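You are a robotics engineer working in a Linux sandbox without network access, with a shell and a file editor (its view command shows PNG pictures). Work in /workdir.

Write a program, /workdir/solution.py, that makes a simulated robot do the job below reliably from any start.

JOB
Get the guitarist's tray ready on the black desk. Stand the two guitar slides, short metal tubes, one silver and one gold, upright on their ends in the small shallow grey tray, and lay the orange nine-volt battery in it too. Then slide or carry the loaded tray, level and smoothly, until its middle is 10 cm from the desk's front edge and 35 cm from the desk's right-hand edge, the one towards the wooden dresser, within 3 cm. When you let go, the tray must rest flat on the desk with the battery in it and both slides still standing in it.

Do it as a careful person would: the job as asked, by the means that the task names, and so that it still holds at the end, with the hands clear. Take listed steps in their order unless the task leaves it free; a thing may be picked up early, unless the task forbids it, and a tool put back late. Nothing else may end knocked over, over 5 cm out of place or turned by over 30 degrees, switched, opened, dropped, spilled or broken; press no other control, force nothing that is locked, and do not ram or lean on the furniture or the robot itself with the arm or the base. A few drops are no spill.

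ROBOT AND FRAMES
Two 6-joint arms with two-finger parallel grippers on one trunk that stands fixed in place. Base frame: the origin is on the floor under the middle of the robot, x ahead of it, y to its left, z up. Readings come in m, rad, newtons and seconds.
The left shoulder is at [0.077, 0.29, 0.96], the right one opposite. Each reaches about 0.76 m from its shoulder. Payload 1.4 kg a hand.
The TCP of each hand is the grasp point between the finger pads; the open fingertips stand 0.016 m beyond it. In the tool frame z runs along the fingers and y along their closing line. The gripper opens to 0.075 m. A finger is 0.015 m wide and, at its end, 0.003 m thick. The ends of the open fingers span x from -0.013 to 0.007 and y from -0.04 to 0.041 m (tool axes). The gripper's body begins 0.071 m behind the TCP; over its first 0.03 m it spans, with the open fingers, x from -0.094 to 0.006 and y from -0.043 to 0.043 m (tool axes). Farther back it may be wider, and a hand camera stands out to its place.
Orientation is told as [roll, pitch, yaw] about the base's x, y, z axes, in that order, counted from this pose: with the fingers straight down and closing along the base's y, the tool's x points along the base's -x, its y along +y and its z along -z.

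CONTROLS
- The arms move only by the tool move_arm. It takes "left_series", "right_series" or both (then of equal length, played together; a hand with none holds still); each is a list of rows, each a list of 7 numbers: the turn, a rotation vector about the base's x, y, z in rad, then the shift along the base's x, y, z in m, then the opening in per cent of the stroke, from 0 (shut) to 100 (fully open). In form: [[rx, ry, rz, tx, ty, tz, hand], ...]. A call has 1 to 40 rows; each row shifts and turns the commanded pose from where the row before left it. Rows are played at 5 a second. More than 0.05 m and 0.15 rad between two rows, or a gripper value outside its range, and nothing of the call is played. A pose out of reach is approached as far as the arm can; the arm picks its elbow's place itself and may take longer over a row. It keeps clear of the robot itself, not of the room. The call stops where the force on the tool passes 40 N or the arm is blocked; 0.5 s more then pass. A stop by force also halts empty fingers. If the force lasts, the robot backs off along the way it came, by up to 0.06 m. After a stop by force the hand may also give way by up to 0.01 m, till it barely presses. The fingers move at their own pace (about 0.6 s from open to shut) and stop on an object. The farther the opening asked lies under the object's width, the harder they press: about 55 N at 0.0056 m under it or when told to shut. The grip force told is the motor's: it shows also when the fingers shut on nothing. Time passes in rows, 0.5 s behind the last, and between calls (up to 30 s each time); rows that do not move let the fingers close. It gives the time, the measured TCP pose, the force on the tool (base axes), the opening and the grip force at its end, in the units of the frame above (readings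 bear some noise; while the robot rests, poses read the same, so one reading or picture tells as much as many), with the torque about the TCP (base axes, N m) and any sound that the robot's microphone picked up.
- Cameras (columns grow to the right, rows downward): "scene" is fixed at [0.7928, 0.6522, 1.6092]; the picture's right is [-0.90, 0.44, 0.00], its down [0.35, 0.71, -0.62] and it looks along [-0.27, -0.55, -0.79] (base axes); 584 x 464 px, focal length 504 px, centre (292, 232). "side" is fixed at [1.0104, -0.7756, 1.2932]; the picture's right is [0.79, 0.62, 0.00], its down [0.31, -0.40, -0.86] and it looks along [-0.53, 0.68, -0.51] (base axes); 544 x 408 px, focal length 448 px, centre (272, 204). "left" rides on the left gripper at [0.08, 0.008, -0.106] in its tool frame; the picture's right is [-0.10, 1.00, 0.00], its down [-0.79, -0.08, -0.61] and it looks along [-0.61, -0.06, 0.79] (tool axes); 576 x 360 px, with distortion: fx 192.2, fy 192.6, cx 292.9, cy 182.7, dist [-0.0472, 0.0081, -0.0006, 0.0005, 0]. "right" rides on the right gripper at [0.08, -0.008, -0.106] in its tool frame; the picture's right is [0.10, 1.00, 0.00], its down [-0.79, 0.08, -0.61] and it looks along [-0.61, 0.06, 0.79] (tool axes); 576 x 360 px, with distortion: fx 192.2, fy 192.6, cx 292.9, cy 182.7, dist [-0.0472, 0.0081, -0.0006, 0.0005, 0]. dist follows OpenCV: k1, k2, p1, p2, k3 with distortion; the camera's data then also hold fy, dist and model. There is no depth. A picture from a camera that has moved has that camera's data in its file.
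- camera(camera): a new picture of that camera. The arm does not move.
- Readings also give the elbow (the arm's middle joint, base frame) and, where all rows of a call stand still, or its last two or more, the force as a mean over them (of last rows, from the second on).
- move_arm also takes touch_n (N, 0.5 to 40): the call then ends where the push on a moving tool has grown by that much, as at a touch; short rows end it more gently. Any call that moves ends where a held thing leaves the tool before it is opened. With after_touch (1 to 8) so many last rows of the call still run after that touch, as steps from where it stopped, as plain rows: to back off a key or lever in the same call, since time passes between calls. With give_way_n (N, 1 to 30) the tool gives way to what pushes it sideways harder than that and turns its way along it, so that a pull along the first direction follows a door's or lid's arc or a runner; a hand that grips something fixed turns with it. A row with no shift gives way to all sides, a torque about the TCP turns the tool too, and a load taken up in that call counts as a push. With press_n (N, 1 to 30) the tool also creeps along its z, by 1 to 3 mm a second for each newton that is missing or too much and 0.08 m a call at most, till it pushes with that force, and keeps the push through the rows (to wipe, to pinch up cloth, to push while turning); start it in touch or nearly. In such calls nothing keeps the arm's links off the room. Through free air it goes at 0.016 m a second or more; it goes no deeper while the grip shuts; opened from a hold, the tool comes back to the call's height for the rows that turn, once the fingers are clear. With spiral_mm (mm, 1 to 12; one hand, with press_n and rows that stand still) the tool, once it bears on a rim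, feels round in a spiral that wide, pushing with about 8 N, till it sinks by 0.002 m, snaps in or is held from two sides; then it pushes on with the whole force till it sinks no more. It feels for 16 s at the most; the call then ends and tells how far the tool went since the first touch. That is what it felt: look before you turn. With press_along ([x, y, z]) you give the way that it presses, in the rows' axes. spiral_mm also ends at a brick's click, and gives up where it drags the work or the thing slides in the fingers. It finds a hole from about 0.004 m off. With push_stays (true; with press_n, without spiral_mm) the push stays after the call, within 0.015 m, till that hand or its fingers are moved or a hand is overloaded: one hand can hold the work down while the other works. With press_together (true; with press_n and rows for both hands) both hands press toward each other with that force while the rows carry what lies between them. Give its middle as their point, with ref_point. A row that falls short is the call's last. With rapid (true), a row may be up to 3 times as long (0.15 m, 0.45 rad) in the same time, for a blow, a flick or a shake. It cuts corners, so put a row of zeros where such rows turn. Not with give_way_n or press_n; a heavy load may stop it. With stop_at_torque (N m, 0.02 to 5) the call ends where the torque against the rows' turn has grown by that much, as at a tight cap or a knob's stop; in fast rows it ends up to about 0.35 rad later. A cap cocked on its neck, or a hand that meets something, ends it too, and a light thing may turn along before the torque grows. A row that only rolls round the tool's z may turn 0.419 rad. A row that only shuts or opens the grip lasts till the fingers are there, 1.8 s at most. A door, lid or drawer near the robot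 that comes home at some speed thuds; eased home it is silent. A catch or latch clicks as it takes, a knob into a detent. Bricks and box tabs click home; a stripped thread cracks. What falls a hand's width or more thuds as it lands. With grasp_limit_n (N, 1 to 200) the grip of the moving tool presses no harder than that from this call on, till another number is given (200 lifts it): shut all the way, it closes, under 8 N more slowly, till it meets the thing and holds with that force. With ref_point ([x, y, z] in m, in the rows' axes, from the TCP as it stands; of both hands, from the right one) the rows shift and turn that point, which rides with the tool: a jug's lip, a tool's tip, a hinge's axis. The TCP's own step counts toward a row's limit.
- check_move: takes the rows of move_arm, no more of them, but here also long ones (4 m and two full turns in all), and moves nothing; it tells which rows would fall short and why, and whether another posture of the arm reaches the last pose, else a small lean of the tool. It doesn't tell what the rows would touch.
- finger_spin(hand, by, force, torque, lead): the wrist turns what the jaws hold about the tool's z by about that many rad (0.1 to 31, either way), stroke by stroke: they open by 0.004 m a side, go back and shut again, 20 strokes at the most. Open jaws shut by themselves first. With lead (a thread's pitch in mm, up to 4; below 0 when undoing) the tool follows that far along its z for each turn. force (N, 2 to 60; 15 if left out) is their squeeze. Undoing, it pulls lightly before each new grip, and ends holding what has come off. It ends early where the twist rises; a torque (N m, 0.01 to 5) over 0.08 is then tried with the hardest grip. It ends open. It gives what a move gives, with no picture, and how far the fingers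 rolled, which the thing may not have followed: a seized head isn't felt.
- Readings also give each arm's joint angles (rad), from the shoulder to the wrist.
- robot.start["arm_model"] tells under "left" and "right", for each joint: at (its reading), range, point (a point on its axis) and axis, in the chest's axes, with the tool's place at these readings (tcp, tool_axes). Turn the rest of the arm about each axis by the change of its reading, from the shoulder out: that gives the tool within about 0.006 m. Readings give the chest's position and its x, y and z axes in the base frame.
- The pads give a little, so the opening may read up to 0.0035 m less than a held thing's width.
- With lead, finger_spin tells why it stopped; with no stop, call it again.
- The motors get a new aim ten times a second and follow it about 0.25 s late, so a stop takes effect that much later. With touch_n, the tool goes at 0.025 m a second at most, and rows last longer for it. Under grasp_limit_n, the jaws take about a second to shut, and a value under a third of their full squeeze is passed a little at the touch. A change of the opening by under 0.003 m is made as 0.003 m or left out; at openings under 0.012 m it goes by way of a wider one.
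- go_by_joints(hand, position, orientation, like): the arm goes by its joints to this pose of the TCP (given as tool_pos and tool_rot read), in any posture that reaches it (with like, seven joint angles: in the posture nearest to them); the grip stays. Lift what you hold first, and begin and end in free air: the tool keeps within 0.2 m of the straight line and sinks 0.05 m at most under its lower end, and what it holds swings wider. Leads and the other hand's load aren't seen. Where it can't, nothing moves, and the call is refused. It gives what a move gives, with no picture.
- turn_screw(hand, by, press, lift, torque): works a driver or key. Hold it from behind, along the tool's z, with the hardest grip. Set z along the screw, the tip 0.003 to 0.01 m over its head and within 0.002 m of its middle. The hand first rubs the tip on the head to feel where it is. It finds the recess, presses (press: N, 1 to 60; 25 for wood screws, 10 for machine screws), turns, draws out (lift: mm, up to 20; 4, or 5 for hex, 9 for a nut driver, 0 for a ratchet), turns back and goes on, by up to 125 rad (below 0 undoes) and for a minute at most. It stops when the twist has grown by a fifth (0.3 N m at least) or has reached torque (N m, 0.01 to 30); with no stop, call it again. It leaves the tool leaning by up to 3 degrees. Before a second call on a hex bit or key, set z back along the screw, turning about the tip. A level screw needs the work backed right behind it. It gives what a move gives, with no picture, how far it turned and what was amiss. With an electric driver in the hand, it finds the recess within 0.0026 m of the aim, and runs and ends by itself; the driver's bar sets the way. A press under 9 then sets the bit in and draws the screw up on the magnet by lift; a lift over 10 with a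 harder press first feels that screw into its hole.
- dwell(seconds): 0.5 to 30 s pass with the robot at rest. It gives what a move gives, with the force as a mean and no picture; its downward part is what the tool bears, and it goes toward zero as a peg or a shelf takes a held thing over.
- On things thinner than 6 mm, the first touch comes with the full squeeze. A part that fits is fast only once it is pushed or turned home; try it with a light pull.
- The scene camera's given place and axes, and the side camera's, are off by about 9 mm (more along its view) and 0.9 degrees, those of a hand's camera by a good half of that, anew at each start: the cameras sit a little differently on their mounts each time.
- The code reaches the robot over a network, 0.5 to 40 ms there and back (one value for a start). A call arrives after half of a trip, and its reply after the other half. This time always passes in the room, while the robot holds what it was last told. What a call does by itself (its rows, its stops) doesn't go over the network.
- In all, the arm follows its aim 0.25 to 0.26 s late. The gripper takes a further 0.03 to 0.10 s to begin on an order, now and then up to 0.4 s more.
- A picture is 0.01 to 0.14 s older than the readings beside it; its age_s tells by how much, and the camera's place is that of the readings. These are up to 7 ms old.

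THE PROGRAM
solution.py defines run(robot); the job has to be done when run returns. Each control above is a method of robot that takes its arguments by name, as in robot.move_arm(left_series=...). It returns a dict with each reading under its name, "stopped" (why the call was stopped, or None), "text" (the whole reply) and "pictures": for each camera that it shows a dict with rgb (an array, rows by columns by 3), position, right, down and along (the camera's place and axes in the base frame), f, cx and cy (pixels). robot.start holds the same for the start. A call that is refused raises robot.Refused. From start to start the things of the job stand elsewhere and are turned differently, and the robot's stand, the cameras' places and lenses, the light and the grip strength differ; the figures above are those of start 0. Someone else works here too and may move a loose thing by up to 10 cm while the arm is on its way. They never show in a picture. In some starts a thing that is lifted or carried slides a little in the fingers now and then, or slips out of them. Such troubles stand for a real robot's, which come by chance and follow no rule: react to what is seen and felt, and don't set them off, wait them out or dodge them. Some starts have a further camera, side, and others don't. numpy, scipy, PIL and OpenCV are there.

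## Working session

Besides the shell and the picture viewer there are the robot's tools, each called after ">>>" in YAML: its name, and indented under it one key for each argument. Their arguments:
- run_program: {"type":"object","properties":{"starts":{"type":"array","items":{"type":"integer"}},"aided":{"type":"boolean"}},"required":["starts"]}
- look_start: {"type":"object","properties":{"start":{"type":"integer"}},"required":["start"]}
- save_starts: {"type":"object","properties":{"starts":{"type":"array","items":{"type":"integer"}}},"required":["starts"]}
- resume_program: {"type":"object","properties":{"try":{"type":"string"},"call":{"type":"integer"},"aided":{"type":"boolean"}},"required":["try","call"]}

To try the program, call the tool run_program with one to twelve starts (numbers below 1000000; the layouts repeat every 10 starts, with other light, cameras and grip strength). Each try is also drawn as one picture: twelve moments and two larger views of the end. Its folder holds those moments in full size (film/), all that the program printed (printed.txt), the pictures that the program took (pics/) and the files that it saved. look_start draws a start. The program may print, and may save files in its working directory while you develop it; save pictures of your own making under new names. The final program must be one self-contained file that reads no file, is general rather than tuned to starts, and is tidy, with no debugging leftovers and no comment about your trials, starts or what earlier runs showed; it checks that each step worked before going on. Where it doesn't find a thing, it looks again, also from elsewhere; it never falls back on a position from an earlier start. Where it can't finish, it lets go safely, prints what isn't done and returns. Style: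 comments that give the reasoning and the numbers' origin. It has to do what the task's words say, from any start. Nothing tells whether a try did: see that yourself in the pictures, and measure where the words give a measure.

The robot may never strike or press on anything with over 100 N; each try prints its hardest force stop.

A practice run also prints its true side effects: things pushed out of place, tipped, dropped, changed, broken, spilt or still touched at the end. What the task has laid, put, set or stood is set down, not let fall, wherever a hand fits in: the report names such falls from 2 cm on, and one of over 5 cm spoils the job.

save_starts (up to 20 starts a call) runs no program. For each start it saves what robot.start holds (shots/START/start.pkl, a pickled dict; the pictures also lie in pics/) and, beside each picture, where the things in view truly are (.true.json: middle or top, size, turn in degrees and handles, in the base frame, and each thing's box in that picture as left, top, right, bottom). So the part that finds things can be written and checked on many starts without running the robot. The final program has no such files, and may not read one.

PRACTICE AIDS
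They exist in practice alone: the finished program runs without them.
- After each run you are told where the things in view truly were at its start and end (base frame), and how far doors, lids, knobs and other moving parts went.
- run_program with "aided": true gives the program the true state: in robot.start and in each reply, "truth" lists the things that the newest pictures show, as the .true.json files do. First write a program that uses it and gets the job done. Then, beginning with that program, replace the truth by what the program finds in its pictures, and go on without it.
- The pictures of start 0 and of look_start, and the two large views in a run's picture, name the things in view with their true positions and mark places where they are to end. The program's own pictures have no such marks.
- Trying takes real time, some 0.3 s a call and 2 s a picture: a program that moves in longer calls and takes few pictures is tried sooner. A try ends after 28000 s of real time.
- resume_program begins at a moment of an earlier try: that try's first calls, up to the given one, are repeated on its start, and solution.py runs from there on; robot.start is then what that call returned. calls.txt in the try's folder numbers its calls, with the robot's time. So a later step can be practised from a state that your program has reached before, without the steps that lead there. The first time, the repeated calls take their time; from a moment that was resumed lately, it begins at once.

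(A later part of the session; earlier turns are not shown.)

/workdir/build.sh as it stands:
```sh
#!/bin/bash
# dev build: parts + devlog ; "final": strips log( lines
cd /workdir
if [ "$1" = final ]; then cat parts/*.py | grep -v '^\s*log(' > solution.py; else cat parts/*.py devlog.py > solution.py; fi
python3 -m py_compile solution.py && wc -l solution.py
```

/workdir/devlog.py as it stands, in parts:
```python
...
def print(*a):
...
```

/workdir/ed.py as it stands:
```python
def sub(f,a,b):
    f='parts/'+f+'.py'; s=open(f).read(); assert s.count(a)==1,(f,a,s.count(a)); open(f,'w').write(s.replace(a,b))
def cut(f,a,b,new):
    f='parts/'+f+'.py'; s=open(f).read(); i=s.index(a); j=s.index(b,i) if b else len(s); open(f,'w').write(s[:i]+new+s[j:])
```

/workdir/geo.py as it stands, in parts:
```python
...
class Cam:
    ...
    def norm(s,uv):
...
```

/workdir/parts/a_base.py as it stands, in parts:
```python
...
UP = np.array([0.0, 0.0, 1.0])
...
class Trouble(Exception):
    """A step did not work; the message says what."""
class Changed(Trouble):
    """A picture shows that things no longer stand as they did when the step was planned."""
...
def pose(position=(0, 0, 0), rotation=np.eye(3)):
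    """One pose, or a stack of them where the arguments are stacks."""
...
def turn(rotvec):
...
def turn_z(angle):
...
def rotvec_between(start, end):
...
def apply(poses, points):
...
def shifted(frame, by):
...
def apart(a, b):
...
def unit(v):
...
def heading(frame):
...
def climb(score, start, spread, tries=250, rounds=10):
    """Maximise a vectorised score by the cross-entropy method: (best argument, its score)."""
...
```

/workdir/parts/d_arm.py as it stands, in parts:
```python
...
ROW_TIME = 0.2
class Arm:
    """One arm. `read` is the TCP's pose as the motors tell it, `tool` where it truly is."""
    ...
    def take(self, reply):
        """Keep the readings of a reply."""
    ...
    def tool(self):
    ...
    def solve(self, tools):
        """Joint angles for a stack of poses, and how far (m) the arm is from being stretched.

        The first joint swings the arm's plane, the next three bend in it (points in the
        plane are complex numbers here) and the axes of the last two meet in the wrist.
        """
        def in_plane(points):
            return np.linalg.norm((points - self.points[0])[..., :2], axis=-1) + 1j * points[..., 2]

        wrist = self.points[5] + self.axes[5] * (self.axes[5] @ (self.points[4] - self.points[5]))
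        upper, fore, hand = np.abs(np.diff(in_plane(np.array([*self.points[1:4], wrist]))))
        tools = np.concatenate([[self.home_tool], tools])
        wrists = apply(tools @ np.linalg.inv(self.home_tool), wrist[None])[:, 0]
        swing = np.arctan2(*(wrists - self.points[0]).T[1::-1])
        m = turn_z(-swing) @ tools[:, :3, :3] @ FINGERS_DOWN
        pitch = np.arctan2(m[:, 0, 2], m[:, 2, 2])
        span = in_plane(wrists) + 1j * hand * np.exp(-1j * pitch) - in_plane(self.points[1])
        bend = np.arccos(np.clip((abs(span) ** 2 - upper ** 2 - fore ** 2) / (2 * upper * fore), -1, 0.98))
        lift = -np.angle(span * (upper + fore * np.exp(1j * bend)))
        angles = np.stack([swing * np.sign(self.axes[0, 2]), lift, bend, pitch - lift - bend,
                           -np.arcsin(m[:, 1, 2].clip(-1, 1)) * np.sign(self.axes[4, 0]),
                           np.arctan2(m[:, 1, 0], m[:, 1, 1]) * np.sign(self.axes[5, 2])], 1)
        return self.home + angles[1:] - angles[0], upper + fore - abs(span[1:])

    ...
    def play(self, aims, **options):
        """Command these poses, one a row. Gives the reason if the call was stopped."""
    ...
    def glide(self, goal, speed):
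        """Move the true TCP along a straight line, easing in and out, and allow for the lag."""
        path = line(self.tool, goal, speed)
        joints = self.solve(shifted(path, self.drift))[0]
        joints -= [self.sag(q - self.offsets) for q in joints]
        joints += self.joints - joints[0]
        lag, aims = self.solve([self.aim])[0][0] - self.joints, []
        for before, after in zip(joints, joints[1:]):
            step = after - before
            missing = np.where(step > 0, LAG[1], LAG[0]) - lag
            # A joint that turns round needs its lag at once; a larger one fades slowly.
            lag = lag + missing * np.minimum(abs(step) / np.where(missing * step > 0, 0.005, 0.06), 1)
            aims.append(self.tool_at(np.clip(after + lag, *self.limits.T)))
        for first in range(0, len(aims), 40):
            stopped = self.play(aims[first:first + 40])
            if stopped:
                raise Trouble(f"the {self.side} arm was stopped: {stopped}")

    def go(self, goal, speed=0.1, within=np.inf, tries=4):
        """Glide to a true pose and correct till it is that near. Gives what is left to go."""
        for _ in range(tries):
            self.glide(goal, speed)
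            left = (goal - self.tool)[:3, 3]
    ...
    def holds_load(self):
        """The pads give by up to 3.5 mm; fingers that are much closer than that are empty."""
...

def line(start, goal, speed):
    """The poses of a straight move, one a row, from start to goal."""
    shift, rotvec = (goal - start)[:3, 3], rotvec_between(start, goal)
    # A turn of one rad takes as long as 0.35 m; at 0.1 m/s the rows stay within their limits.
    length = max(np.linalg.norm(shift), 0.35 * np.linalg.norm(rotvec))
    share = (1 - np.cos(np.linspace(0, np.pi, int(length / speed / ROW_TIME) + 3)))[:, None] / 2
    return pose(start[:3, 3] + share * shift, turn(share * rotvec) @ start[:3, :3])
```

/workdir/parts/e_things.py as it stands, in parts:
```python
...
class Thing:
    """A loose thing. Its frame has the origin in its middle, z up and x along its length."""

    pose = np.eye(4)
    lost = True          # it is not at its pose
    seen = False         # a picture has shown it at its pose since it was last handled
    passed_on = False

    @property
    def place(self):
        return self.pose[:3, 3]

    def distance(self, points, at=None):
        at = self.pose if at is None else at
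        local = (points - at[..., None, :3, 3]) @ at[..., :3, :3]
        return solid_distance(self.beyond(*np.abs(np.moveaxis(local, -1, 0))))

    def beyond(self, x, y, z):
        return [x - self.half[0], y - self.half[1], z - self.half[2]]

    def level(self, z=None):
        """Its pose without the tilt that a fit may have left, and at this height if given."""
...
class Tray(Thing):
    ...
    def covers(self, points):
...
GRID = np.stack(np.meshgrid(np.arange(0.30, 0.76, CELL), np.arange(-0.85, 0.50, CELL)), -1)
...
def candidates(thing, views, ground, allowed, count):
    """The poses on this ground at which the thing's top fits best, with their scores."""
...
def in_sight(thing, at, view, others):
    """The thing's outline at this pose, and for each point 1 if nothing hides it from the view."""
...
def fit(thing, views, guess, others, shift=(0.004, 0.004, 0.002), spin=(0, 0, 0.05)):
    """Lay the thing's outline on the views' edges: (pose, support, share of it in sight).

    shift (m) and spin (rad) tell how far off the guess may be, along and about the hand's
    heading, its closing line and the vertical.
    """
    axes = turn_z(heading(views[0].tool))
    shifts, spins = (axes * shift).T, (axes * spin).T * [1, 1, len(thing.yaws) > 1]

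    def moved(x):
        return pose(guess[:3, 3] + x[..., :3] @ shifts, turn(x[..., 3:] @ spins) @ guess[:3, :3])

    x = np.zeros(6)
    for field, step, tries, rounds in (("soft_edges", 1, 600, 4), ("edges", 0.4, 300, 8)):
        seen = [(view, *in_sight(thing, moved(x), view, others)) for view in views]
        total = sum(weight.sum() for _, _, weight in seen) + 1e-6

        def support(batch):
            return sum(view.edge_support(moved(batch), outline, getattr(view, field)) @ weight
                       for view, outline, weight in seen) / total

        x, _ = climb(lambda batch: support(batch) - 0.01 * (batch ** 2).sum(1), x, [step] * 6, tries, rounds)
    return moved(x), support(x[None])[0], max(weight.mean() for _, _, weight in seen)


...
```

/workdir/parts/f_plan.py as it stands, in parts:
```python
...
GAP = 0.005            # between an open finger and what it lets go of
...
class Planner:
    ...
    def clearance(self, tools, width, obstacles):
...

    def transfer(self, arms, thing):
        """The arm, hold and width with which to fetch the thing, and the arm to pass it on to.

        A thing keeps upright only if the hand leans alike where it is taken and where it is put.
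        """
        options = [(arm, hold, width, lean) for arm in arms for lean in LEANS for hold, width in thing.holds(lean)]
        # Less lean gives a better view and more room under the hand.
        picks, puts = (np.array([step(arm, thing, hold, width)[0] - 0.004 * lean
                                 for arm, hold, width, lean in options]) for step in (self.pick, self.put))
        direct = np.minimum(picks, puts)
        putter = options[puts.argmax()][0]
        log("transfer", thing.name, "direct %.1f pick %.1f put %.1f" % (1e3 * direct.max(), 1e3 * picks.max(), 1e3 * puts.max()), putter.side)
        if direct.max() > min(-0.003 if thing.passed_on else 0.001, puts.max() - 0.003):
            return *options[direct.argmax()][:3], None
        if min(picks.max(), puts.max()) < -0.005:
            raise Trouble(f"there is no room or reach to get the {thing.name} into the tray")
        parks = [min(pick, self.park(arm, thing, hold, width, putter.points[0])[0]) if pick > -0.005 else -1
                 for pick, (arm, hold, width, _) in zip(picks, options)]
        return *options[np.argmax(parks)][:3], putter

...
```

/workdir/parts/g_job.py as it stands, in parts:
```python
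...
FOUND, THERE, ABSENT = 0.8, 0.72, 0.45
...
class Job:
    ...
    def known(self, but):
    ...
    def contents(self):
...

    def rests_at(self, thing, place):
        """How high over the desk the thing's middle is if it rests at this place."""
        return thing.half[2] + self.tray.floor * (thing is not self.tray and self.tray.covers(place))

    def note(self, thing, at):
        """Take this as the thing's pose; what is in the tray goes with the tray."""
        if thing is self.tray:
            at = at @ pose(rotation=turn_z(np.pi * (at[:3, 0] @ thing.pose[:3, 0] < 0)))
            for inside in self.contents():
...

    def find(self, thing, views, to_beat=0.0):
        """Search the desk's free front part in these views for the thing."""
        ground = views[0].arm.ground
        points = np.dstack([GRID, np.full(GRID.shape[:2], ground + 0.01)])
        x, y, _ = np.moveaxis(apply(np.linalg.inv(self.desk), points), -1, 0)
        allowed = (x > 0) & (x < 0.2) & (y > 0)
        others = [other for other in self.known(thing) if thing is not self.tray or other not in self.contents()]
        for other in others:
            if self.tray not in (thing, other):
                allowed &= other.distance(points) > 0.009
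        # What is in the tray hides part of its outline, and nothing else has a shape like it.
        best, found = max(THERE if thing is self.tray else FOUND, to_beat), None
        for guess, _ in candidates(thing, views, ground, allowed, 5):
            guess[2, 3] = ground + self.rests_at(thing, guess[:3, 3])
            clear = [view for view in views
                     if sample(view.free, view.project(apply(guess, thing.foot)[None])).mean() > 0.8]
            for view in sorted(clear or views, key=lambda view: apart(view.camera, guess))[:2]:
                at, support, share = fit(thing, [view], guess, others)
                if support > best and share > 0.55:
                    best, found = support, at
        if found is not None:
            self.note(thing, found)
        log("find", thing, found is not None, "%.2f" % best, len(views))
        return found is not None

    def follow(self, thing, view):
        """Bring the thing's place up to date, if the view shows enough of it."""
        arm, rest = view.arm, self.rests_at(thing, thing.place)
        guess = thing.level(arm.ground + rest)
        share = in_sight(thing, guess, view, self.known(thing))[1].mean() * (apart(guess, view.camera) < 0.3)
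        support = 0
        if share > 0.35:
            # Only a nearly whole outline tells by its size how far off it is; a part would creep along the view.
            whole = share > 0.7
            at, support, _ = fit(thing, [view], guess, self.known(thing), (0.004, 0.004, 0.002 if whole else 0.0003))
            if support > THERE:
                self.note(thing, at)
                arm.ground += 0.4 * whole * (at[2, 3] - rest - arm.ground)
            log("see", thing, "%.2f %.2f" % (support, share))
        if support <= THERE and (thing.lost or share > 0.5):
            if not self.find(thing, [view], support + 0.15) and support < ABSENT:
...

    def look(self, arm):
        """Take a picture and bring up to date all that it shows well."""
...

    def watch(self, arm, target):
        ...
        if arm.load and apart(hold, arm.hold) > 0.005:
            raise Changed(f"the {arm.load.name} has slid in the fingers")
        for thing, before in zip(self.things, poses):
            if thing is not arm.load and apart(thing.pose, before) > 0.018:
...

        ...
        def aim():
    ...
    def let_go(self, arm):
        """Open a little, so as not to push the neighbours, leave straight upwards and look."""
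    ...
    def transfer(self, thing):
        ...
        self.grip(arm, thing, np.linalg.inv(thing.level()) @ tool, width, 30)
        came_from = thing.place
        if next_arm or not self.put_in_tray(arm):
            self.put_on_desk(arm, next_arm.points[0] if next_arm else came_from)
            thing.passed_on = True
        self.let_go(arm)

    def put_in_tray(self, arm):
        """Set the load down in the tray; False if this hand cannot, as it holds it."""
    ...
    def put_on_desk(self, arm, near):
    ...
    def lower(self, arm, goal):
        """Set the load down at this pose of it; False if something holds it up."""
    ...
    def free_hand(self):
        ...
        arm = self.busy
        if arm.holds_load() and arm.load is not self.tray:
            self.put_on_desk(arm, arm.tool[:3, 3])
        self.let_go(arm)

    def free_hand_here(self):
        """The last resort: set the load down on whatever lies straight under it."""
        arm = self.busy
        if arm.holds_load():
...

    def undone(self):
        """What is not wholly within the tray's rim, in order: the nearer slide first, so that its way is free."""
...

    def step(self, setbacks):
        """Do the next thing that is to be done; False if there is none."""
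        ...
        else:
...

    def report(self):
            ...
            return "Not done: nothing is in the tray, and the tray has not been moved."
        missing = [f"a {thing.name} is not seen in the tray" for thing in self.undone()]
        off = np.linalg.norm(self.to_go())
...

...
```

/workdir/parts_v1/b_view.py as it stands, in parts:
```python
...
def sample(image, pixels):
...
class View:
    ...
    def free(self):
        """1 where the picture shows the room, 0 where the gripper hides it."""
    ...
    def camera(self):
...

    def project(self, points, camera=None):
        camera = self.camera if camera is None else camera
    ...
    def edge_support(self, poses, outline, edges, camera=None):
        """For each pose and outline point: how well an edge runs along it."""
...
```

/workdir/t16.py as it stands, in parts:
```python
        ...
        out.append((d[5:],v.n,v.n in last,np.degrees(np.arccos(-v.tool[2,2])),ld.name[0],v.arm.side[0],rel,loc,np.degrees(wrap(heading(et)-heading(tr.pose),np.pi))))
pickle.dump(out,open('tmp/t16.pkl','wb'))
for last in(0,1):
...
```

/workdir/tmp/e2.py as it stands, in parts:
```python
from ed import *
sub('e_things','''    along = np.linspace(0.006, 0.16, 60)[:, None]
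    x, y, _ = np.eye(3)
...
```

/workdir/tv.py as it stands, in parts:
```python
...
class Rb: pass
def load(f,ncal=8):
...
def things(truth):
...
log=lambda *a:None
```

View /workdir/tmp/m.png

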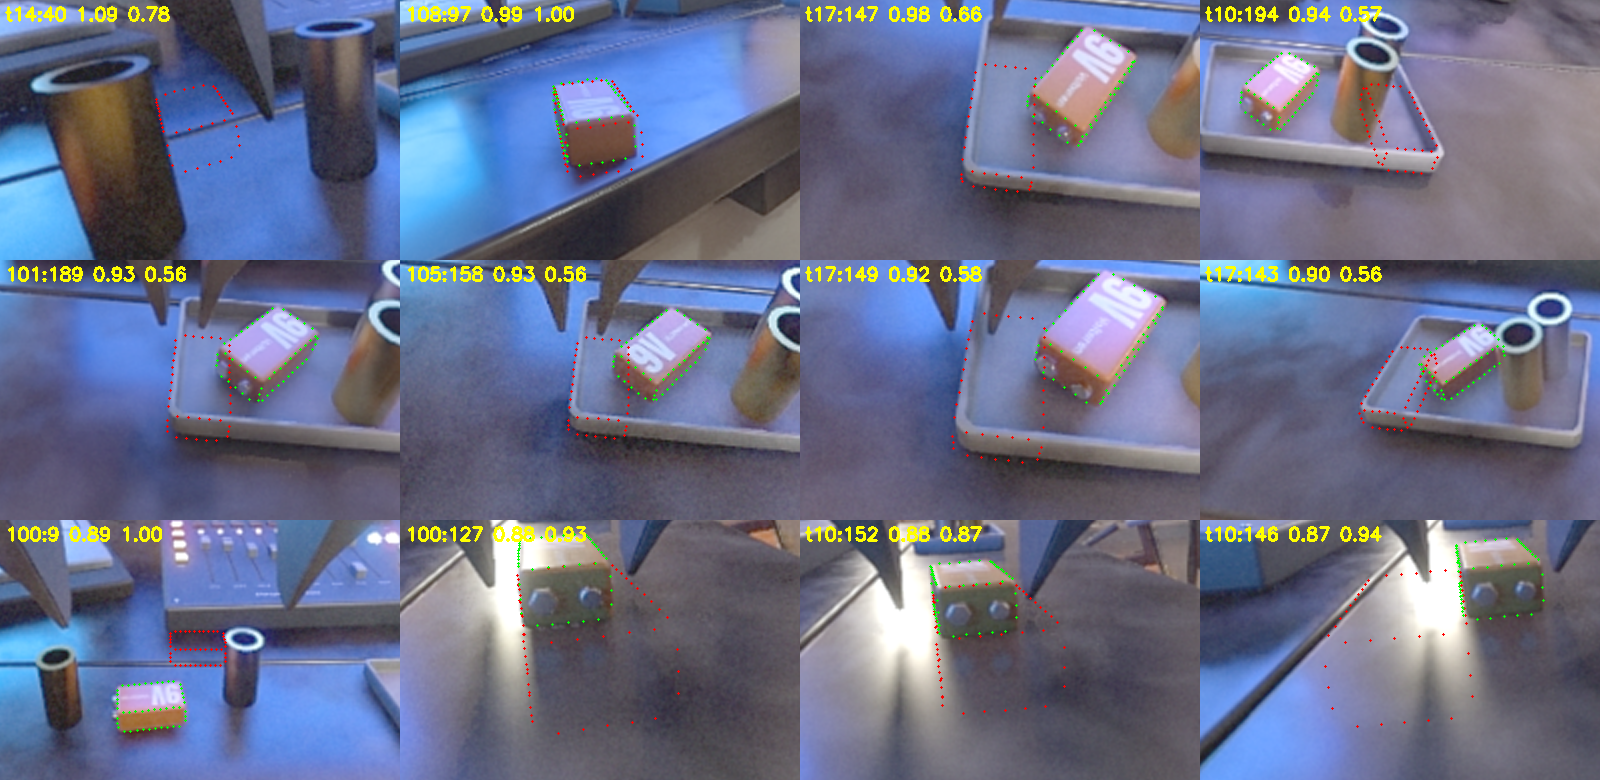

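```bash
cd /workdir && cat > t19.py <<'E'
from tv import *
R=pickle.load(open('tmp/t17_0.pkl','rb'))+pickle.load(open('tmp/t17_1.pkl','rb'))
R=[r for r in R if r[0]=='b']; out=[]
G=np.argwhere(np.ones((5,5,3)))/[2,2,1]-1
def feat(v,at,t):
    c=sample(v.colour,v.project(apply(at,.7*G*t.half)[None]))[0]; L=2*np.log(c); M=2*np.log(np.median(v.colour.reshape(-1,3),0))
    a=np.linspace(0,6.28,40); ring=sample(v.colour,v.project(apply(at,np.c_[.05*np.cos(a),.04*np.sin(a),0*a-t.half[2]])[None]))[0]; Q=2*np.log(np.maximum(ring,2))
    return [np.median(L[:,0]-L[:,1]),np.median(L[:,0]-L[:,1])-np.median(Q[:,0]-Q[:,1]),np.median(L[:,0]-L[:,1])-(M[0]-M[1]),np.median(L[:,0]-L[:,2]),np.median(L[:,0]-L[:,2])-np.median(Q[:,0]-Q[:,2])]
for d in sorted({r[8] for r in R}):
  arms,V,S=load(f'runs/{d}/log.pkl')
  for r in [r for r in R if r[8]==d]:
    v=[v for h in V for v in V[h] if v.n==r[9]][0]; T=things(v.truth)
    top=[t for t in S['truth'] if t['name']=='desk top'][0]['top']; desk=pose([top[0]-.088,top[1]-.57,.76])
    for t in T:
        t.pose=shifted(t.pose,-.003*UP)
        if t.name=='battery' or r[6]>.7:
            at,s,sh=fit(t,[v],t.pose,[o for o in T if o is not t])
            if s>.6 and sh>.35: t.pose=at
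    t=[t for t in T if t.name=='battery'][0]; ground=t.place[2]-t.half[2]-.004*r[1]; out.append((1,r[2],d,r[9],feat(v,t.pose,t)))
    if r[6]<.7: continue
    pts=np.dstack([GRID,np.full(GRID.shape[:2],ground+.01)]); x,y,_=np.moveaxis(apply(np.linalg.inv(desk),pts),-1,0); al=(x>0)&(x<.2)&(y>0)&(np.linalg.norm(GRID-t.place[:2],axis=2)<.13)
    for o in T:
        if o.name!='tray': al&=o.distance(pts)>.009
    for at,s,sh in (fit(t,[v],g,T) for g,_ in candidates(t,[v],ground,al,5)):
        if s>.7 and sh>.55 and apart(at,t.pose)>.02: out.append((0,r[7],d,r[9],feat(v,at,t)))
np.set_printoptions(precision=2)
for k in(1,0):
  for lo,hi in((-20,16),(16,90)):
    F=np.array([o[4] for o in out if o[0]==k and lo<=o[1]<hi]); print(k,lo,len(F)); print(np.percentile(F,[0,2,10,50] if k else [50,90,100],axis=0))
E
python3 t19.py
```

```text
1 -20 42
[[ 0.03 -0.08  0.1  -0.2   0.11]
 [ 0.05 -0.04  0.11 -0.12  0.18]
 [ 0.14  0.04  0.24  0.18  0.21]
 [ 0.59  0.54  0.74  0.73  1.05]]
1 16 201
[[nan nan nan nan nan]
 [nan nan nan nan nan]
 [nan nan nan nan nan]
 [nan nan nan nan nan]]
0 -20 30
[[nan nan nan nan nan]
 [nan nan nan nan nan]
 [nan nan nan nan nan]]
0 16 64
[[nan nan nan nan nan]
 [nan nan nan nan nan]
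 [nan nan nan nan nan]]/workdir/t19.py:6: RuntimeWarning: divide by zero encountered in log
  c=sample(v.colour,v.project(apply(at,.7*G*t.half)[None]))[0]; L=2*np.log(c); M=2*np.log(np.median(v.colour.reshape(-1,3),0))
/workdir/t19.py:8: RuntimeWarning: invalid value encountered in subtract
  return [np.median(L[:,0]-L[:,1]),np.median(L[:,0]-L[:,1])-np.median(Q[:,0]-Q[:,1]),np.median(L[:,0]-L[:,1])-(M[0]-M[1]),np.median(L[:,0]-L[:,2]),np.median(L[:,0]-L[:,2])-np.median(Q[:,0]-Q[:,2])]
```

```bash
cd /workdir && sed -i 's/L=2\*np.log(c);/L=2*np.log(np.maximum(c,2));/' t19.py && echo "pickle.dump(out,open('tmp/t19.pkl','wb'))" >> t19.py && python3 t19.py
```

```text
1 -20 42
[[ 0.03 -0.08  0.1  -0.2   0.11]
 [ 0.05 -0.04  0.11 -0.12  0.18]
 [ 0.14  0.04  0.24  0.18  0.21]
 [ 0.59  0.54  0.74  0.73  1.05]]
1 16 201
[[-0.38 -0.11 -0.23 -0.89 -0.53]
 [-0.2  -0.06 -0.09 -0.67 -0.42]
 [-0.01  0.1   0.12 -0.52 -0.08]
 [ 0.37  0.44  0.45  0.1   0.75]]
0 -20 30
[[ 0.11  0.05  0.22 -0.09  0.12]
 [ 0.25  0.25  0.41  0.13  0.53]
 [ 0.77  0.85  0.68  0.97  1.33]]
0 16 64
[[-0.05 -0.06 -0.05 -0.53 -0.06]
 [ 0.14  0.12  0.32  0.05  0.34]
 [ 0.94  0.94  1.14  1.15  1.22]]
```

```bash
cd /workdir && python3 - <<'E'
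s=open('t19.py').read()
s=s.replace("c=sample(v.colour,v.project(apply(at,.7*G*t.half)[None]))[0];","eye=apply(np.linalg.inv(at),v.camera[None,:3,3])[0]; F=t.foot; F=F[(F@eye>0)]*[.93,1,0]; c=sample(v.colour,v.project(apply(at,np.r_[F,F-.003*UP])[None]))[0];")
s=s.replace("apart(at,t.pose)>.02","apart(at,t.pose)>.035")
open('t19.py','w').write(s)
E
python3 t19.py
```

```text
1 -20 42
[[-0.01 -0.11  0.03 -0.14 -0.13]
 [ 0.01 -0.08  0.1  -0.04 -0.09]
 [ 0.08 -0.05  0.17  0.01  0.01]
 [ 0.5   0.54  0.72  0.67  1.05]]
1 16 201
[[-0.01 -0.08  0.05 -0.43 -0.01]
 [ 0.    0.    0.13 -0.08  0.06]
 [ 0.28  0.23  0.34  0.05  0.33]
 [ 0.65  0.69  0.75  0.75  1.37]]
0 -20 29
[[ 0.06  0.02  0.16 -0.16  0.03]
 [ 0.2   0.07  0.36  0.06  0.25]
 [ 0.3   0.16  0.44  0.48  0.36]]
0 16 54
[[ 0.06  0.    0.09 -0.1   0.03]
 [ 0.15  0.19  0.29  0.05  0.52]
 [ 0.28  0.28  0.41  0.21  0.8 ]]
```

```bash
cd /workdir && cat > t20.py <<'E'
from tv import *
K={'slide':Slide,'tray':Tray,'battery':Battery}
def fit2(thing, views, guess, others, shift, stages, pen=.01, spin=(0, 0, 0.05)):
    axes = turn_z(heading(views[0].tool))
    shifts, spins = (axes * shift).T, (axes * spin).T
    def moved(x):
        return pose(guess[:3, 3] + x[..., :3] @ shifts, turn(x[..., 3:] @ spins) @ guess[:3, :3])
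    x = np.zeros(6)
    for field, step, tries, rounds in stages:
        seen = [(view, *in_sight(thing, moved(x), view, others)) for view in views]
        total = sum(weight.sum() for _, _, weight in seen) + 1e-6
        def support(batch):
            return sum(view.edge_support(moved(batch), outline, getattr(view, field)) @ weight for view, outline, weight in seen) / total
        x, _ = climb(lambda batch: support(batch) - pen * (batch ** 2).sum(1), x, [step] * 6, tries, rounds)
    return moved(x), support(x[None])[0], max(weight.mean() for _, _, weight in seen)
A=(("soft_edges", 1, 600, 4), ("edges", 0.4, 300, 8)); B=(("soft_edges", 1, 2000, 4), ("edges", 0.3, 400, 8)); C=(("soft_edges", 1, 2000, 3), ("edges", 0.4, 1000, 3), ("edges", 0.15, 300, 6))
VAR={'z.3':((.004,.004,.0003),A),'z2':((.004,.004,.002),A),'wide':((.006,.006,.003),B),'wide3':((.006,.006,.003),C)}
R=pickle.load(open('tmp/t16.pkl','rb')); R=[r for r in R if r[3]>30 and not(r[0].endswith('106') and r[1]>86)]; rng=np.random.default_rng(0); out=[]
for d in sorted({r[0] for r in R})[int(sys.argv[1])::2]:
    arms,V,S=load(f'runs/{d}/log.pkl'); L={n:t for n,_,t in pickle.load(open(f'runs/{d}/looks.pkl','rb'))}
    for r in [r for r in R if r[0]==d]:
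        v=[v for h in V for v in V[h] if v.n==r[1]][0]; T=[]
        for k,p,_ in L[v.n]: o=K[k](); o.pose=p; T.append(o)
        ref=shifted(T[0].pose,-r[6]/1e3); ref[:3,:3]=turn_z(heading(ref)-np.radians(r[8])); e=rng.normal(0,1,3)*[.004,.004,.002]
        res={}
        for nm,(sh,st) in VAR.items():
            t=time.time(); at,s,share=fit2(T[0],[v],shifted(ref,e),T[1:],sh,st); res[nm]=(*(1e3*(at-ref)[:3,3]@turn_z(heading(v.tool)+np.pi)),s,share,time.time()-t)
        out.append((r,res))
pickle.dump(out,open(f'tmp/t20_{sys.argv[1]}.pkl','wb'))
E
(OMP_NUM_THREADS=1 python3 t20.py 0 & OMP_NUM_THREADS=1 python3 t20.py 1; wait); cat > t20b.py <<'E'
import pickle,numpy as np
np.set_printoptions(precision=2,suppress=True,linewidth=200)
R=pickle.load(open('tmp/t20_0.pkl','rb'))+pickle.load(open('tmp/t20_1.pkl','rb'))
for last in (0,1):
  for nm in R[0][1]:
    M=np.array([r[1][nm] for r in R if r[0][2]==last]); e=np.hypot(M[:,0],M[:,1]); ok=M[:,3]>.72
    print(last,nm,len(M),'mean',M[:,:3].mean(0),'sd',M[:,:3].std(0),'err',np.percentile(e,[50,90,100]),'sup',np.percentile(M[:,3],[0,10,50]),'ok %.2f'%ok.mean(),'maxok %.0f'%e[ok].max(),'t %.2f'%M[:,5].mean())
E
python3 t20b.py
```

```text
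0 z.3 180 mean [-1.28 -0.21 -0.17] sd [3.92 2.   1.72] err [ 3.38  7.18 12.4 ] sup [0.37 0.72 0.86] ok 0.88 maxok 12 t 0.05
0 z2 180 mean [ 0.48 -0.68 -1.03] sd [3.02 1.84 1.3 ] err [ 2.7   5.5  13.74] sup [0.46 0.8  0.92] ok 0.96 maxok 9 t 0.05
0 wide 180 mean [ 0.85 -0.85 -1.21] sd [2.9  1.86 1.39] err [2.62 5.77 9.31] sup [0.47 0.81 0.93] ok 0.97 maxok 9 t 0.11
0 wide3 180 mean [ 0.96 -0.8  -1.21] sd [2.85 1.89 1.37] err [2.74 5.79 9.45] sup [0.46 0.83 0.94] ok 0.98 maxok 9 t 0.10
1 z.3 46 mean [-0.62  0.28  0.19] sd [3.16 1.37 1.69] err [2.44 5.78 8.11] sup [0.55 0.71 0.85] ok 0.87 maxok 8 t 0.05
1 z2 46 mean [ 0.56  0.22 -0.68] sd [2.22 1.34 1.11] err [2.11 4.22 5.7 ] sup [0.71 0.82 0.9 ] ok 0.98 maxok 6 t 0.05
1 wide 46 mean [ 0.99  0.32 -0.95] sd [2.43 1.35 1.19] err [2.25 4.44 8.42] sup [0.71 0.82 0.92] ok 0.98 maxok 8 t 0.11
1 wide3 46 mean [ 0.88  0.3  -0.9 ] sd [2.61 1.45 1.32] err [2.44 4.76 8.51] sup [0.71 0.83 0.94] ok 0.98 maxok 9 t 0.10
```

```bash
cd /workdir && grep -E '^\[(7[1-9]|8[0-9]|9[0-4]) ' runs/012_start109/dev.txt | grep -v -E 'see (tray|battery)' | cut -c1-120; python3 tr.py 012_start109 73 90 | sed 's/  */ /g'; python3 show.py 012_start109 75:88
```

```text
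[72 115s] see slide(510 144 779|-18) err(5 -0 -6) tilt 0 0.95 1.00
[72 115s] close_in 2.1
[73 117s] grip slide(510 144 779|-18) err(5 -0 -6) tilt 0 width 24.3
[73 117s] put 7.6 [-21.  15.]
[75 119s] held 1.35 0.46 [ 0.9 -0.2  0.3] 0.0
[75 119s] see slide(508 144 806|-18) err(5 -1 -4) tilt 1
[77 125s] held 0.68 0.58 [  2.    2.9 -13.7] 13.0
[77 125s] see slide(506 -52 794|-38) err(7 -7 7) tilt 10
[77 125s] see slide(532 -179 784|48) err(3 -8 -5) tilt 0 0.48 0.81
[77 125s] find slide(532 -179 784|48) err(3 -8 -5) tilt 0 False 0.80 1
[77 125s] PRINT the slide has slid in the fingers
[77 125s] put -1000.2 [-21.  15.]
[80 127s] held 0.78 0.86 [  2.    0.2 -15.7] 28.0
[80 127s] see slide(507 -53 787|-38) err(9 -7 -7) tilt 10
[80 127s] see slide(534 -179 784|50) err(5 -8 -5) tilt 0 0.50 0.92
[80 127s] find slide(534 -179 784|50) err(5 -8 -5) tilt 0 False 0.80 1
[80 127s] PRINT the slide has slid in the fingers
[82 129s] held 0.79 0.86 [ 1.6  0.3 -0.4] 0.0
[82 129s] see slide(507 -51 798|-38) err(11 -7 -7) tilt 10
[82 129s] see slide(534 -179 784|50) err(5 -8 -5) tilt 0 0.49 1.00
[82 129s] find slide(534 -179 784|50) err(5 -8 -5) tilt 0 False 0.80 1
[85 136s] held 0.63 0.86 [-1.8  0.8  0.6] 3.0
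[85 136s] see slide(515 150 802|-23) err(13 -2 -8) tilt 17
[87 139s] lower [0.7 0.1 1.2]
[89 141s] lowered [-1.6 -0.7  1.1]
[94 146s] see slide(516 151 778|-24) err(5 -1 -7) tilt 0 1.29 0.91
73 l 1 tool [505. 145. 788.] y-18 l43 cmd-read [-2. 1. -5.] reach 191 F [-0. -0. 3.] ('slide', [505.0, 144.0, 785.0], 0)
74 l 5 tool [504. 146. 814.] y-18 l42 cmd-read [ 6. -2. 13.] reach 187 F [ 0. 0. -3.] ('slide', [503.0, 145.0, 810.0], 1)
76 l 26 tool [501. -53. 816.] y-38 l43 cmd-read [-1. -3. -3.] reach 96 F [0. 1. 0.] ('slide', [499.0, -45.0, 787.0], 10)
78 l 2 tool [500. -52. 818.] y-38 l42 cmd-read [ 4. -6. 18.] reach 95 F [ 0. -0. -4.] ('slide', [497.0, -44.0, 788.0], 10)
79 l 2 tool [501. -54. 824.] y-38 l43 cmd-read [ 5. -5. 16.] reach 94 F [ 1. 0. -3.] ('slide', [498.0, -46.0, 794.0], 10)
81 l 3 tool [499. -52. 835.] y-38 l42 cmd-read [ 5. -5. 16.] reach 92 F [ 0. 0. -3.] ('slide', [496.0, -44.0, 805.0], 10)
83 l 27 tool [498. 150. 833.] y-23 l57 cmd-read [ 4. -1. 11.] reach 157 F [ 4. -3. -2.] ('slide', [499.0, 152.0, 806.0], 16)
84 l 2 tool [500. 149. 836.] y-24 l58 cmd-read [ 4. -2. 10.] reach 156 F [ 2. -1. -2.] ('slide', [502.0, 152.0, 810.0], 17)
86 l 6 tool [499. 148. 813.] y-24 l54 cmd-read [ 4. -2. 1.] reach 164 F [-5. 3. 1.] ('slide', [500.0, 153.0, 787.0], 14)
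87 l 3 tool [502. 146. 816.] y-24 l55 cmd-read [ 7. -3. 9.] reach 165 F [ 0. 0. -2.] ('slide', [502.0, 151.0, 789.0], 14)
88 l 3 tool [503. 145. 813.] y-23 l55 cmd-read [-2. 0. -5.] reach 164 F [2. 0. 2.] ('slide', [505.0, 150.0, 787.0], 15)
89 l 3 tool [504. 147. 813.] y-23 l55 cmd-read [-4. 0. -4.] reach 164 F [-0. -1. 2.] ('slide', [504.0, 150.0, 787.0], 15)
90 l 1 tool [504. 147. 813.] y-24 l55 cmd-read [-4. 0. -4.] reach 164 F [ 1. -2. 1.] ('slide', [509.0, 151.0, 786.0], 5)
```

View /workdir/tmp/m.png

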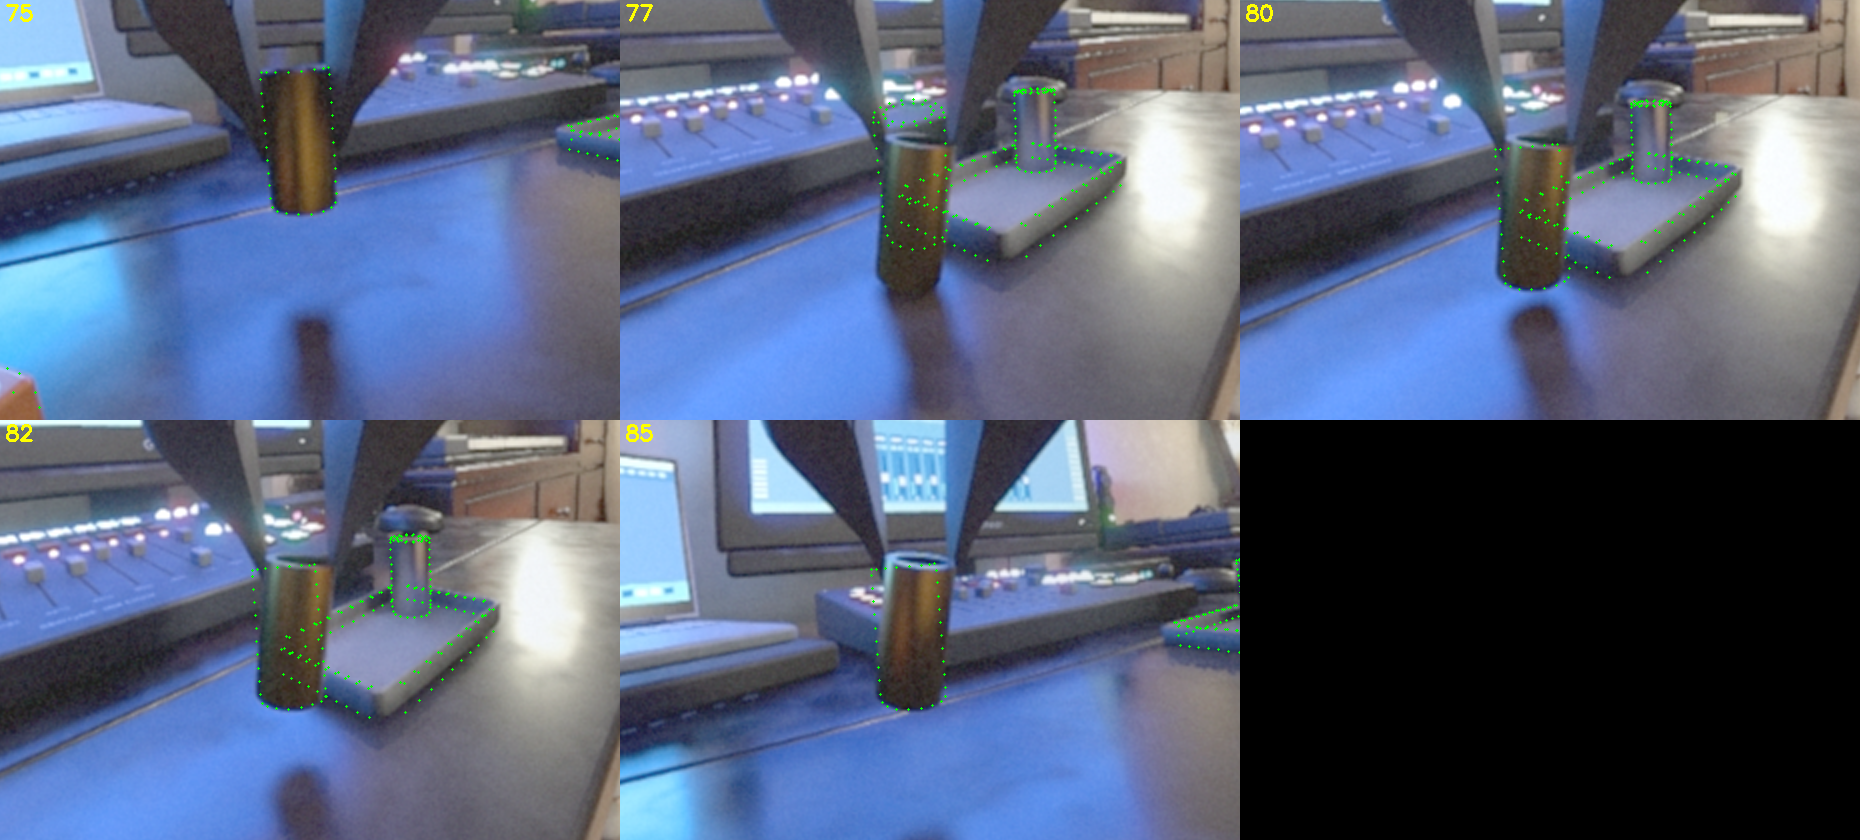

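```bash
cd /workdir && cp -r parts parts_v2 && cat > t21.py <<'E'
from tv import *
rows=[]
for d in sorted(glob.glob('runs/01[012]*')):
    if d.endswith('106'): continue
    S,log_=pickle.load(open(d+'/log.pkl','rb')); rb=Rb(); rb.start=S; arms={h:Arm(rb,h) for h in('left','right')}; cmd={h:arms[h].read for h in arms}
    for n,(name,k,r) in enumerate(log_,1):
        if name!='move_arm': continue
        h='left' if 'left_series' in k else 'right'; a=arms[h]; a.take(r)
        for row in k[h+'_series']: cmd[h]=pose(cmd[h][:3,3]+row[3:6],turn(row[:3])@cmd[h][:3,:3])
        if r['stopped']: cmd[h]=a.read
        R=np.array(k[h+'_series']); rows.append((1e3*apart(cmd[h],a.read),np.linalg.norm(rotvec_between(cmd[h],a.read)),1e3*np.linalg.norm(R[:,3:6],axis=1).max(),np.linalg.norm(R[:,:3],axis=1).max(),d[5:],n))
np.set_printoptions(precision=3)
print(np.percentile([r[:4] for r in rows],[50,99,99.9,100],axis=0)); print([(round(r[0]),r[4],r[5]) for r in sorted(rows,reverse=True)[:8]])
E
python3 t21.py
```

```text
[[ 5.444  0.012  9.31   0.012]
 [20.374  0.046 29.17   0.084]
 [23.544  0.058 30.074  0.087]
 [24.696  0.061 31.275  0.106]]
[(25, '010_start5', 92), (24, '011_start10', 120), (24, '011_start10', 127), (24, '012_start101', 95), (24, '010_start0', 124), (23, '010_start0', 123), (23, '012_start109', 178), (23, '010_start5', 97)]
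```

```bash
cd /workdir && cat > tmp/e3.py <<'E'
from ed import *
# --- arm: blocked
sub('d_arm','''                raise Trouble(f"the {self.side} arm was stopped: {stopped}")
''','''                raise Trouble(f"the {self.side} arm was stopped: {stopped}")
            # Friction leaves a free hand up to 25 mm and 0.06 rad behind its aim.
            if span(self.aim, self.read) > 0.032:
                self.play(line(self.aim, self.read, 0.05))
                raise Trouble(f"the {self.side} hand is held up by something")
''')
cut('d_arm','''def line(start, goal, speed):''',None,'''def span(start, goal):
    """The length of a move, with a turn of one rad as 0.35 m: so at 0.1 m/s rows keep their limits."""
    return max(apart(start, goal), 0.35 * np.linalg.norm(rotvec_between(start, goal)))


def line(start, goal, speed):
    """The poses of a straight move, one a row, from start to goal."""
    rows = int(span(start, goal) / speed / ROW_TIME) + 3
    share = (1 - np.cos(np.linspace(0, np.pi, rows)))[:, None] / 2
    return pose(start[:3, 3] + share * (goal - start)[:3, 3],
                turn(share * rotvec_between(start, goal)) @ start[:3, :3])
''')
sub('d_arm','''        span = in_plane(wrists) + 1j * hand * np.exp(-1j * pitch) - in_plane(self.points[1])
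        bend = np.arccos(np.clip((abs(span) ** 2 - upper ** 2 - fore ** 2) / (2 * upper * fore), -1, 0.98))
        lift = -np.angle(span * (upper + fore * np.exp(1j * bend)))''','''        chord = in_plane(wrists) + 1j * hand * np.exp(-1j * pitch) - in_plane(self.points[1])
        bend = np.arccos(np.clip((abs(chord) ** 2 - upper ** 2 - fore ** 2) / (2 * upper * fore), -1, 0.98))
        lift = -np.angle(chord * (upper + fore * np.exp(1j * bend)))''')
sub('d_arm','upper + fore - abs(span[1:])','upper + fore - abs(chord[1:])')
# --- view: steepness
sub('b_view','''    def project(self, points, camera=None):''','''    def steepness(self, point):
        """At how many degrees the camera looks down on the point."""
        return np.degrees(np.arcsin(unit(self.camera[:3, 3] - point)[2]))

    def project(self, points, camera=None):''')
# --- things
sub('e_things','''    passed_on = False
''','''    placed = False       # it was set down in the tray as planned, and not just anywhere
    passed_on = False    # one hand has set it down for the other
''')
sub('e_things','(("soft_edges", 1, 600, 4), ("edges", 0.4, 300, 8))','(("soft_edges", 1, 1200, 4), ("edges", 0.4, 300, 8))')
# --- planner
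sub('f_plan','''    def transfer(self, arms, thing):''','''    def straight_down(self, arm):
        """The load's pose on the desk or the tray's floor right under it; None if there is no room."""
        thing, others = arm.load, self.others(arm.load)
        goal = thing.level(arm.ground + self.tray.rests_at(thing, thing.place))
        gaps = [other.distance(apply(goal, thing.foot + 0.005 * UP)).min() for other in others]
        fingers = self.clearance((goal @ arm.hold)[None], arm.held_width + 2 * GAP, others)[0]
        return goal if min(gaps) > 0.004 and fingers > 0 else None

    def transfer(self, arms, thing):''')
sub('e_things','''    def beyond(self, x, y, z):
        """Of the walls alone."""''','''    def rests_at(self, thing, place):
        """How high over the desk a thing's middle is if it rests at this place."""
        return thing.half[2] + self.floor * (thing is not self and self.covers(place))

    def beyond(self, x, y, z):
        """Of the walls alone."""''')
# --- job
cut('g_job','''    def rests_at(self, thing, place):''','''    def note(self''','')
cut('g_job','''    def find(self, thing, views, to_beat=0.0):''','''    def look(self, arm):''','''    def find(self, thing, views, to_beat=0.0):
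        """Search the desk's free front part in these views for the thing."""
        ground = views[0].arm.ground
        points = np.dstack([GRID, np.full(GRID.shape[:2], ground + 0.01)])
        x, y, _ = np.moveaxis(apply(np.linalg.inv(self.desk), points), -1, 0)
        allowed = (x > 0) & (x < 0.2) & (y > 0)
        others = [other for other in self.known(thing) if thing is not self.tray or other not in self.contents()]
        for other in others:
            if self.tray not in (thing, other):
                allowed &= other.distance(points) > 0.009
        # What is in the tray hides part of its outline, and nothing else has a shape like it.
        best, least_share = (THERE, 0.55) if thing is self.tray else (FOUND, 0.7)
        best, found = max(best, to_beat), None
        for guess, _ in candidates(thing, views, ground, allowed, 5):
            guess[2, 3] = ground + self.tray.rests_at(thing, guess[:3, 3])
            # From under 15 degrees a thing shows little more than upright edges, as does all behind it.
            clear = [view for view in views if view.steepness(guess[:3, 3] + thing.half * UP) > 15
                     and in_sight(thing, guess, view, others)[1].mean() > least_share]
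            for view in sorted(clear, key=lambda view: apart(view.camera, guess))[:2]:
                at, support, share = fit(thing, [view], guess, others)
                if support > best and share > least_share:
                    best, found = support, at
        if found is not None:
            self.note(thing, found)
        log("find", thing, found is not None, "%.2f" % best, len(views))
        return found is not None

    def follow(self, thing, view):
        """Bring the thing's place up to date, if the view shows enough of it."""
        arm, rest = view.arm, self.tray.rests_at(thing, thing.place)
        guess = thing.level(arm.ground + rest)
        # Against the grey tray the silver slide stands out only by its top ring.
        if thing in self.contents() and view.steepness(thing.place + thing.half * UP) < 25:
            return
        share = in_sight(thing, guess, view, self.known(thing))[1].mean() * (apart(guess, view.camera) < 0.3)
        support = 0
        if share > 0.35:
            # Only a large or nearly whole outline tells by its size how far off it is.
            sized = share > 0.7 or thing is self.tray
            at, support, _ = fit(thing, [view], guess, self.known(thing), (0.004, 0.004, 0.002 if sized else 0.0003))
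            if support > THERE:
                self.note(thing, at)
                arm.ground += 0.4 * sized * (at[2, 3] - rest - arm.ground)
            log("see", thing, "%.2f %.2f" % (support, share))
        if support <= THERE and (thing.lost or share > 0.5):
            if not self.find(thing, [view], support + 0.15) and support < ABSENT:
                thing.lost, thing.seen = True, False

    def follow_load(self, view):
        """Measure how the thing sits in the fingers: where it was, or lower, down to the desk."""
        arm, thing = view.arm, view.arm.load
        guess, others = view.tool @ np.linalg.inv(arm.hold), self.known(thing)
        fits = [fit(thing, [view], guess, others, (0.0015, 0.001, 0.0015), (0, 0, 0.01))]
        for slid in np.arange(0.006, min(guess[2, 3] - thing.half[2] - arm.ground + 0.006, 0.031), 0.006):
            # It may then hang a little askew, but will right itself when it is let go.
            fits.append(fit(thing, [view], shifted(guess, -slid * UP), others,
                            (0.002, 0.001, 0.003), (4 * slid, 0, 0.01)))
        at, support, share = max(fits, key=lambda found: found[1] + 0.08 * (found is fits[0]))
        log("held", "%.2f %.2f" % (support, share), (1e3 * (at - guess)[:3, 3]).round(1), "%.2f" % fits[0][1])
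        thing.pose = pose(at[:3, 3], guess[:3, :3]) if support > ABSENT and share > 0.25 else guess
        arm.hold = np.linalg.inv(thing.pose) @ view.tool
        log("see", thing)

''')
sub('g_job','''            raise Changed(f"the {arm.load.name} has slid in the fingers")
''','''            # Held by its very top it would soon fall, so where there is room it is set down and taken anew.
            by_top = arm.hold[2, 3] > arm.load.half[2] - 0.005
            kind = Trouble if by_top and self.plan.straight_down(arm) is not None else Changed
            raise kind(f"the {arm.load.name} has slid in the fingers")
''')
sub('g_job','''        came_from = thing.place
        if next_arm or not self.put_in_tray(arm):
            self.put_on_desk(arm, next_arm.points[0] if next_arm else came_from)
            thing.passed_on = True
        self.let_go(arm)
''','''        came_from, thing.placed = thing.place, False
        if next_arm:
            self.put_on_desk(arm, next_arm.points[0])
            thing.passed_on = True
        elif self.put_in_tray(arm):
            thing.placed = True
        else:       # with the tray out of sight, only the place that the thing came from is known to be free
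            self.put_on_desk(arm, came_from if self.tray.lost else thing.place)
        self.let_go(arm)
''')
sub('g_job','''        if arm.holds_load() and arm.load is not self.tray:
            self.put_on_desk(arm, arm.tool[:3, 3])
        self.let_go(arm)
''','''        if arm.holds_load() and arm.load is not self.tray:
            self.look(arm)
            goal = self.plan.straight_down(arm)
            if goal is None or not self.lower(arm, goal):
                self.put_on_desk(arm, arm.load.place)
        self.let_go(arm)
''')
cut('g_job','''    def undone(self):''','''    def step(self''','''    def is_in(self, thing):
        return not thing.lost and self.tray.covers(apply(thing.pose, 0.9 * thing.foot)).all()

    def undone(self):
        """What is still to go into the tray, in order: the nearer slide first, so that its way is free."""
        slides = sorted(self.slides, key=lambda slide: apart(slide.pose, self.tray.pose))
        if self.is_in(self.battery):
            return [slide for slide in slides if not self.is_in(slide)]
        # A slide that was set down just anywhere in the tray would take the battery's room.
        return [slide for slide in slides if not (slide.placed and self.is_in(slide))] + [self.battery]

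''')
sub('g_job','''        missing = [f"a {thing.name} is not seen in the tray" for thing in self.undone()]''','''        missing = [f"a {thing.name} is not seen in the tray" for thing in self.things[1:] if not self.is_in(thing)]''')
E
PYTHONPATH=. python3 tmp/e3.py && ./build.sh && grep -n "rests_at" parts/*.py
cat > t22.py <<'E'
# replay follow_load on logged held looks: false slips, and real ones
from tv import *
import tv,re
K={'slide':Slide,'tray':Tray,'battery':Battery}; out=[]
for d in sorted(glob.glob('runs/01[012]*')+['runs/009_start5'])[int(sys.argv[1])::2]:
    arms,V,S=load(d+'/log.pkl'); txt=open(d+'/dev.txt').read(); ns={int(n) for n in re.findall(r'^\[(\d+) .*?\] held',txt,re.M)}
    L={n:t for n,_,t in pickle.load(open(d+'/looks.pkl','rb'))}
    for h in V:
      hold=None
      for v in V[h]:
        if v.n not in ns: hold=None; continue
        if d.endswith('106') and v.n>86: continue
        J=Job.__new__(Job); J.things=[]
        for k,p,lost in L[v.n]: o=K[k](); o.pose=p; o.lost=lost; J.things.append(o)
        ld=min([t for t in J.things if t.name!='tray'],key=lambda t:apart(t.pose,v.tool)); tl=min([t for t in things(v.truth) if t.name==ld.name],key=lambda t:apart(t.pose,v.tool))
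        a=v.arm; a.load=ld; a.ground=.756
        if hold is None: hold=np.linalg.inv(ld.level())@v.tool; z0=tl.place[2]-v.tool[2,3]; h0=hold
        a.hold=hold; J.follow_load(v); hold=a.hold
        out.append((d[5:],v.n,ld.name[0],round(1e3*(h0[2,3]-hold[2,3])),round(1e3*(tl.place[2]-v.tool[2,3]-z0))))
print(len(out),[o for o in out if abs(o[3])>4 or abs(o[4])>4])
E
(OMP_NUM_THREADS=1 python3 t22.py 0 & OMP_NUM_THREADS=1 python3 t22.py 1; wait)
```

```text
1318 solution.py
parts/e_things.py:115:    def rests_at(self, thing, place):
parts/f_plan.py:121:        goal = thing.level(arm.ground + self.tray.rests_at(thing, thing.place))
parts/g_job.py:85:            guess[2, 3] = ground + self.tray.rests_at(thing, guess[:3, 3])
parts/g_job.py:100:        arm, rest = view.arm, self.tray.rests_at(thing, thing.place)
172 [('011_start18', 120, 'b', -4, -5)]
204 [('009_start5', 47, 's', -11, 0), ('009_start5', 51, 's', -11, 2), ('009_start5', 58, 's', -12, 3), ('009_start5', 61, 's', -13, 3), ('012_start109', 77, 's', -26, -25), ('012_start109', 80, 's', -29, -26), ('012_start109', 82, 's', -29, -27), ('012_start109', 85, 's', -29, -22)]
```

```bash
cd /workdir && python3 - <<'E'
from ed import *
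sub('d_arm','''                self.play(line(self.aim, self.read, 0.05))
''','''                self.play(line(self.aim, shifted(self.read, 0.025 * unit((path[0] - goal)[:3, 3])), 0.1))
''')
E
./build.sh
```

```text
1318 solution.py
```

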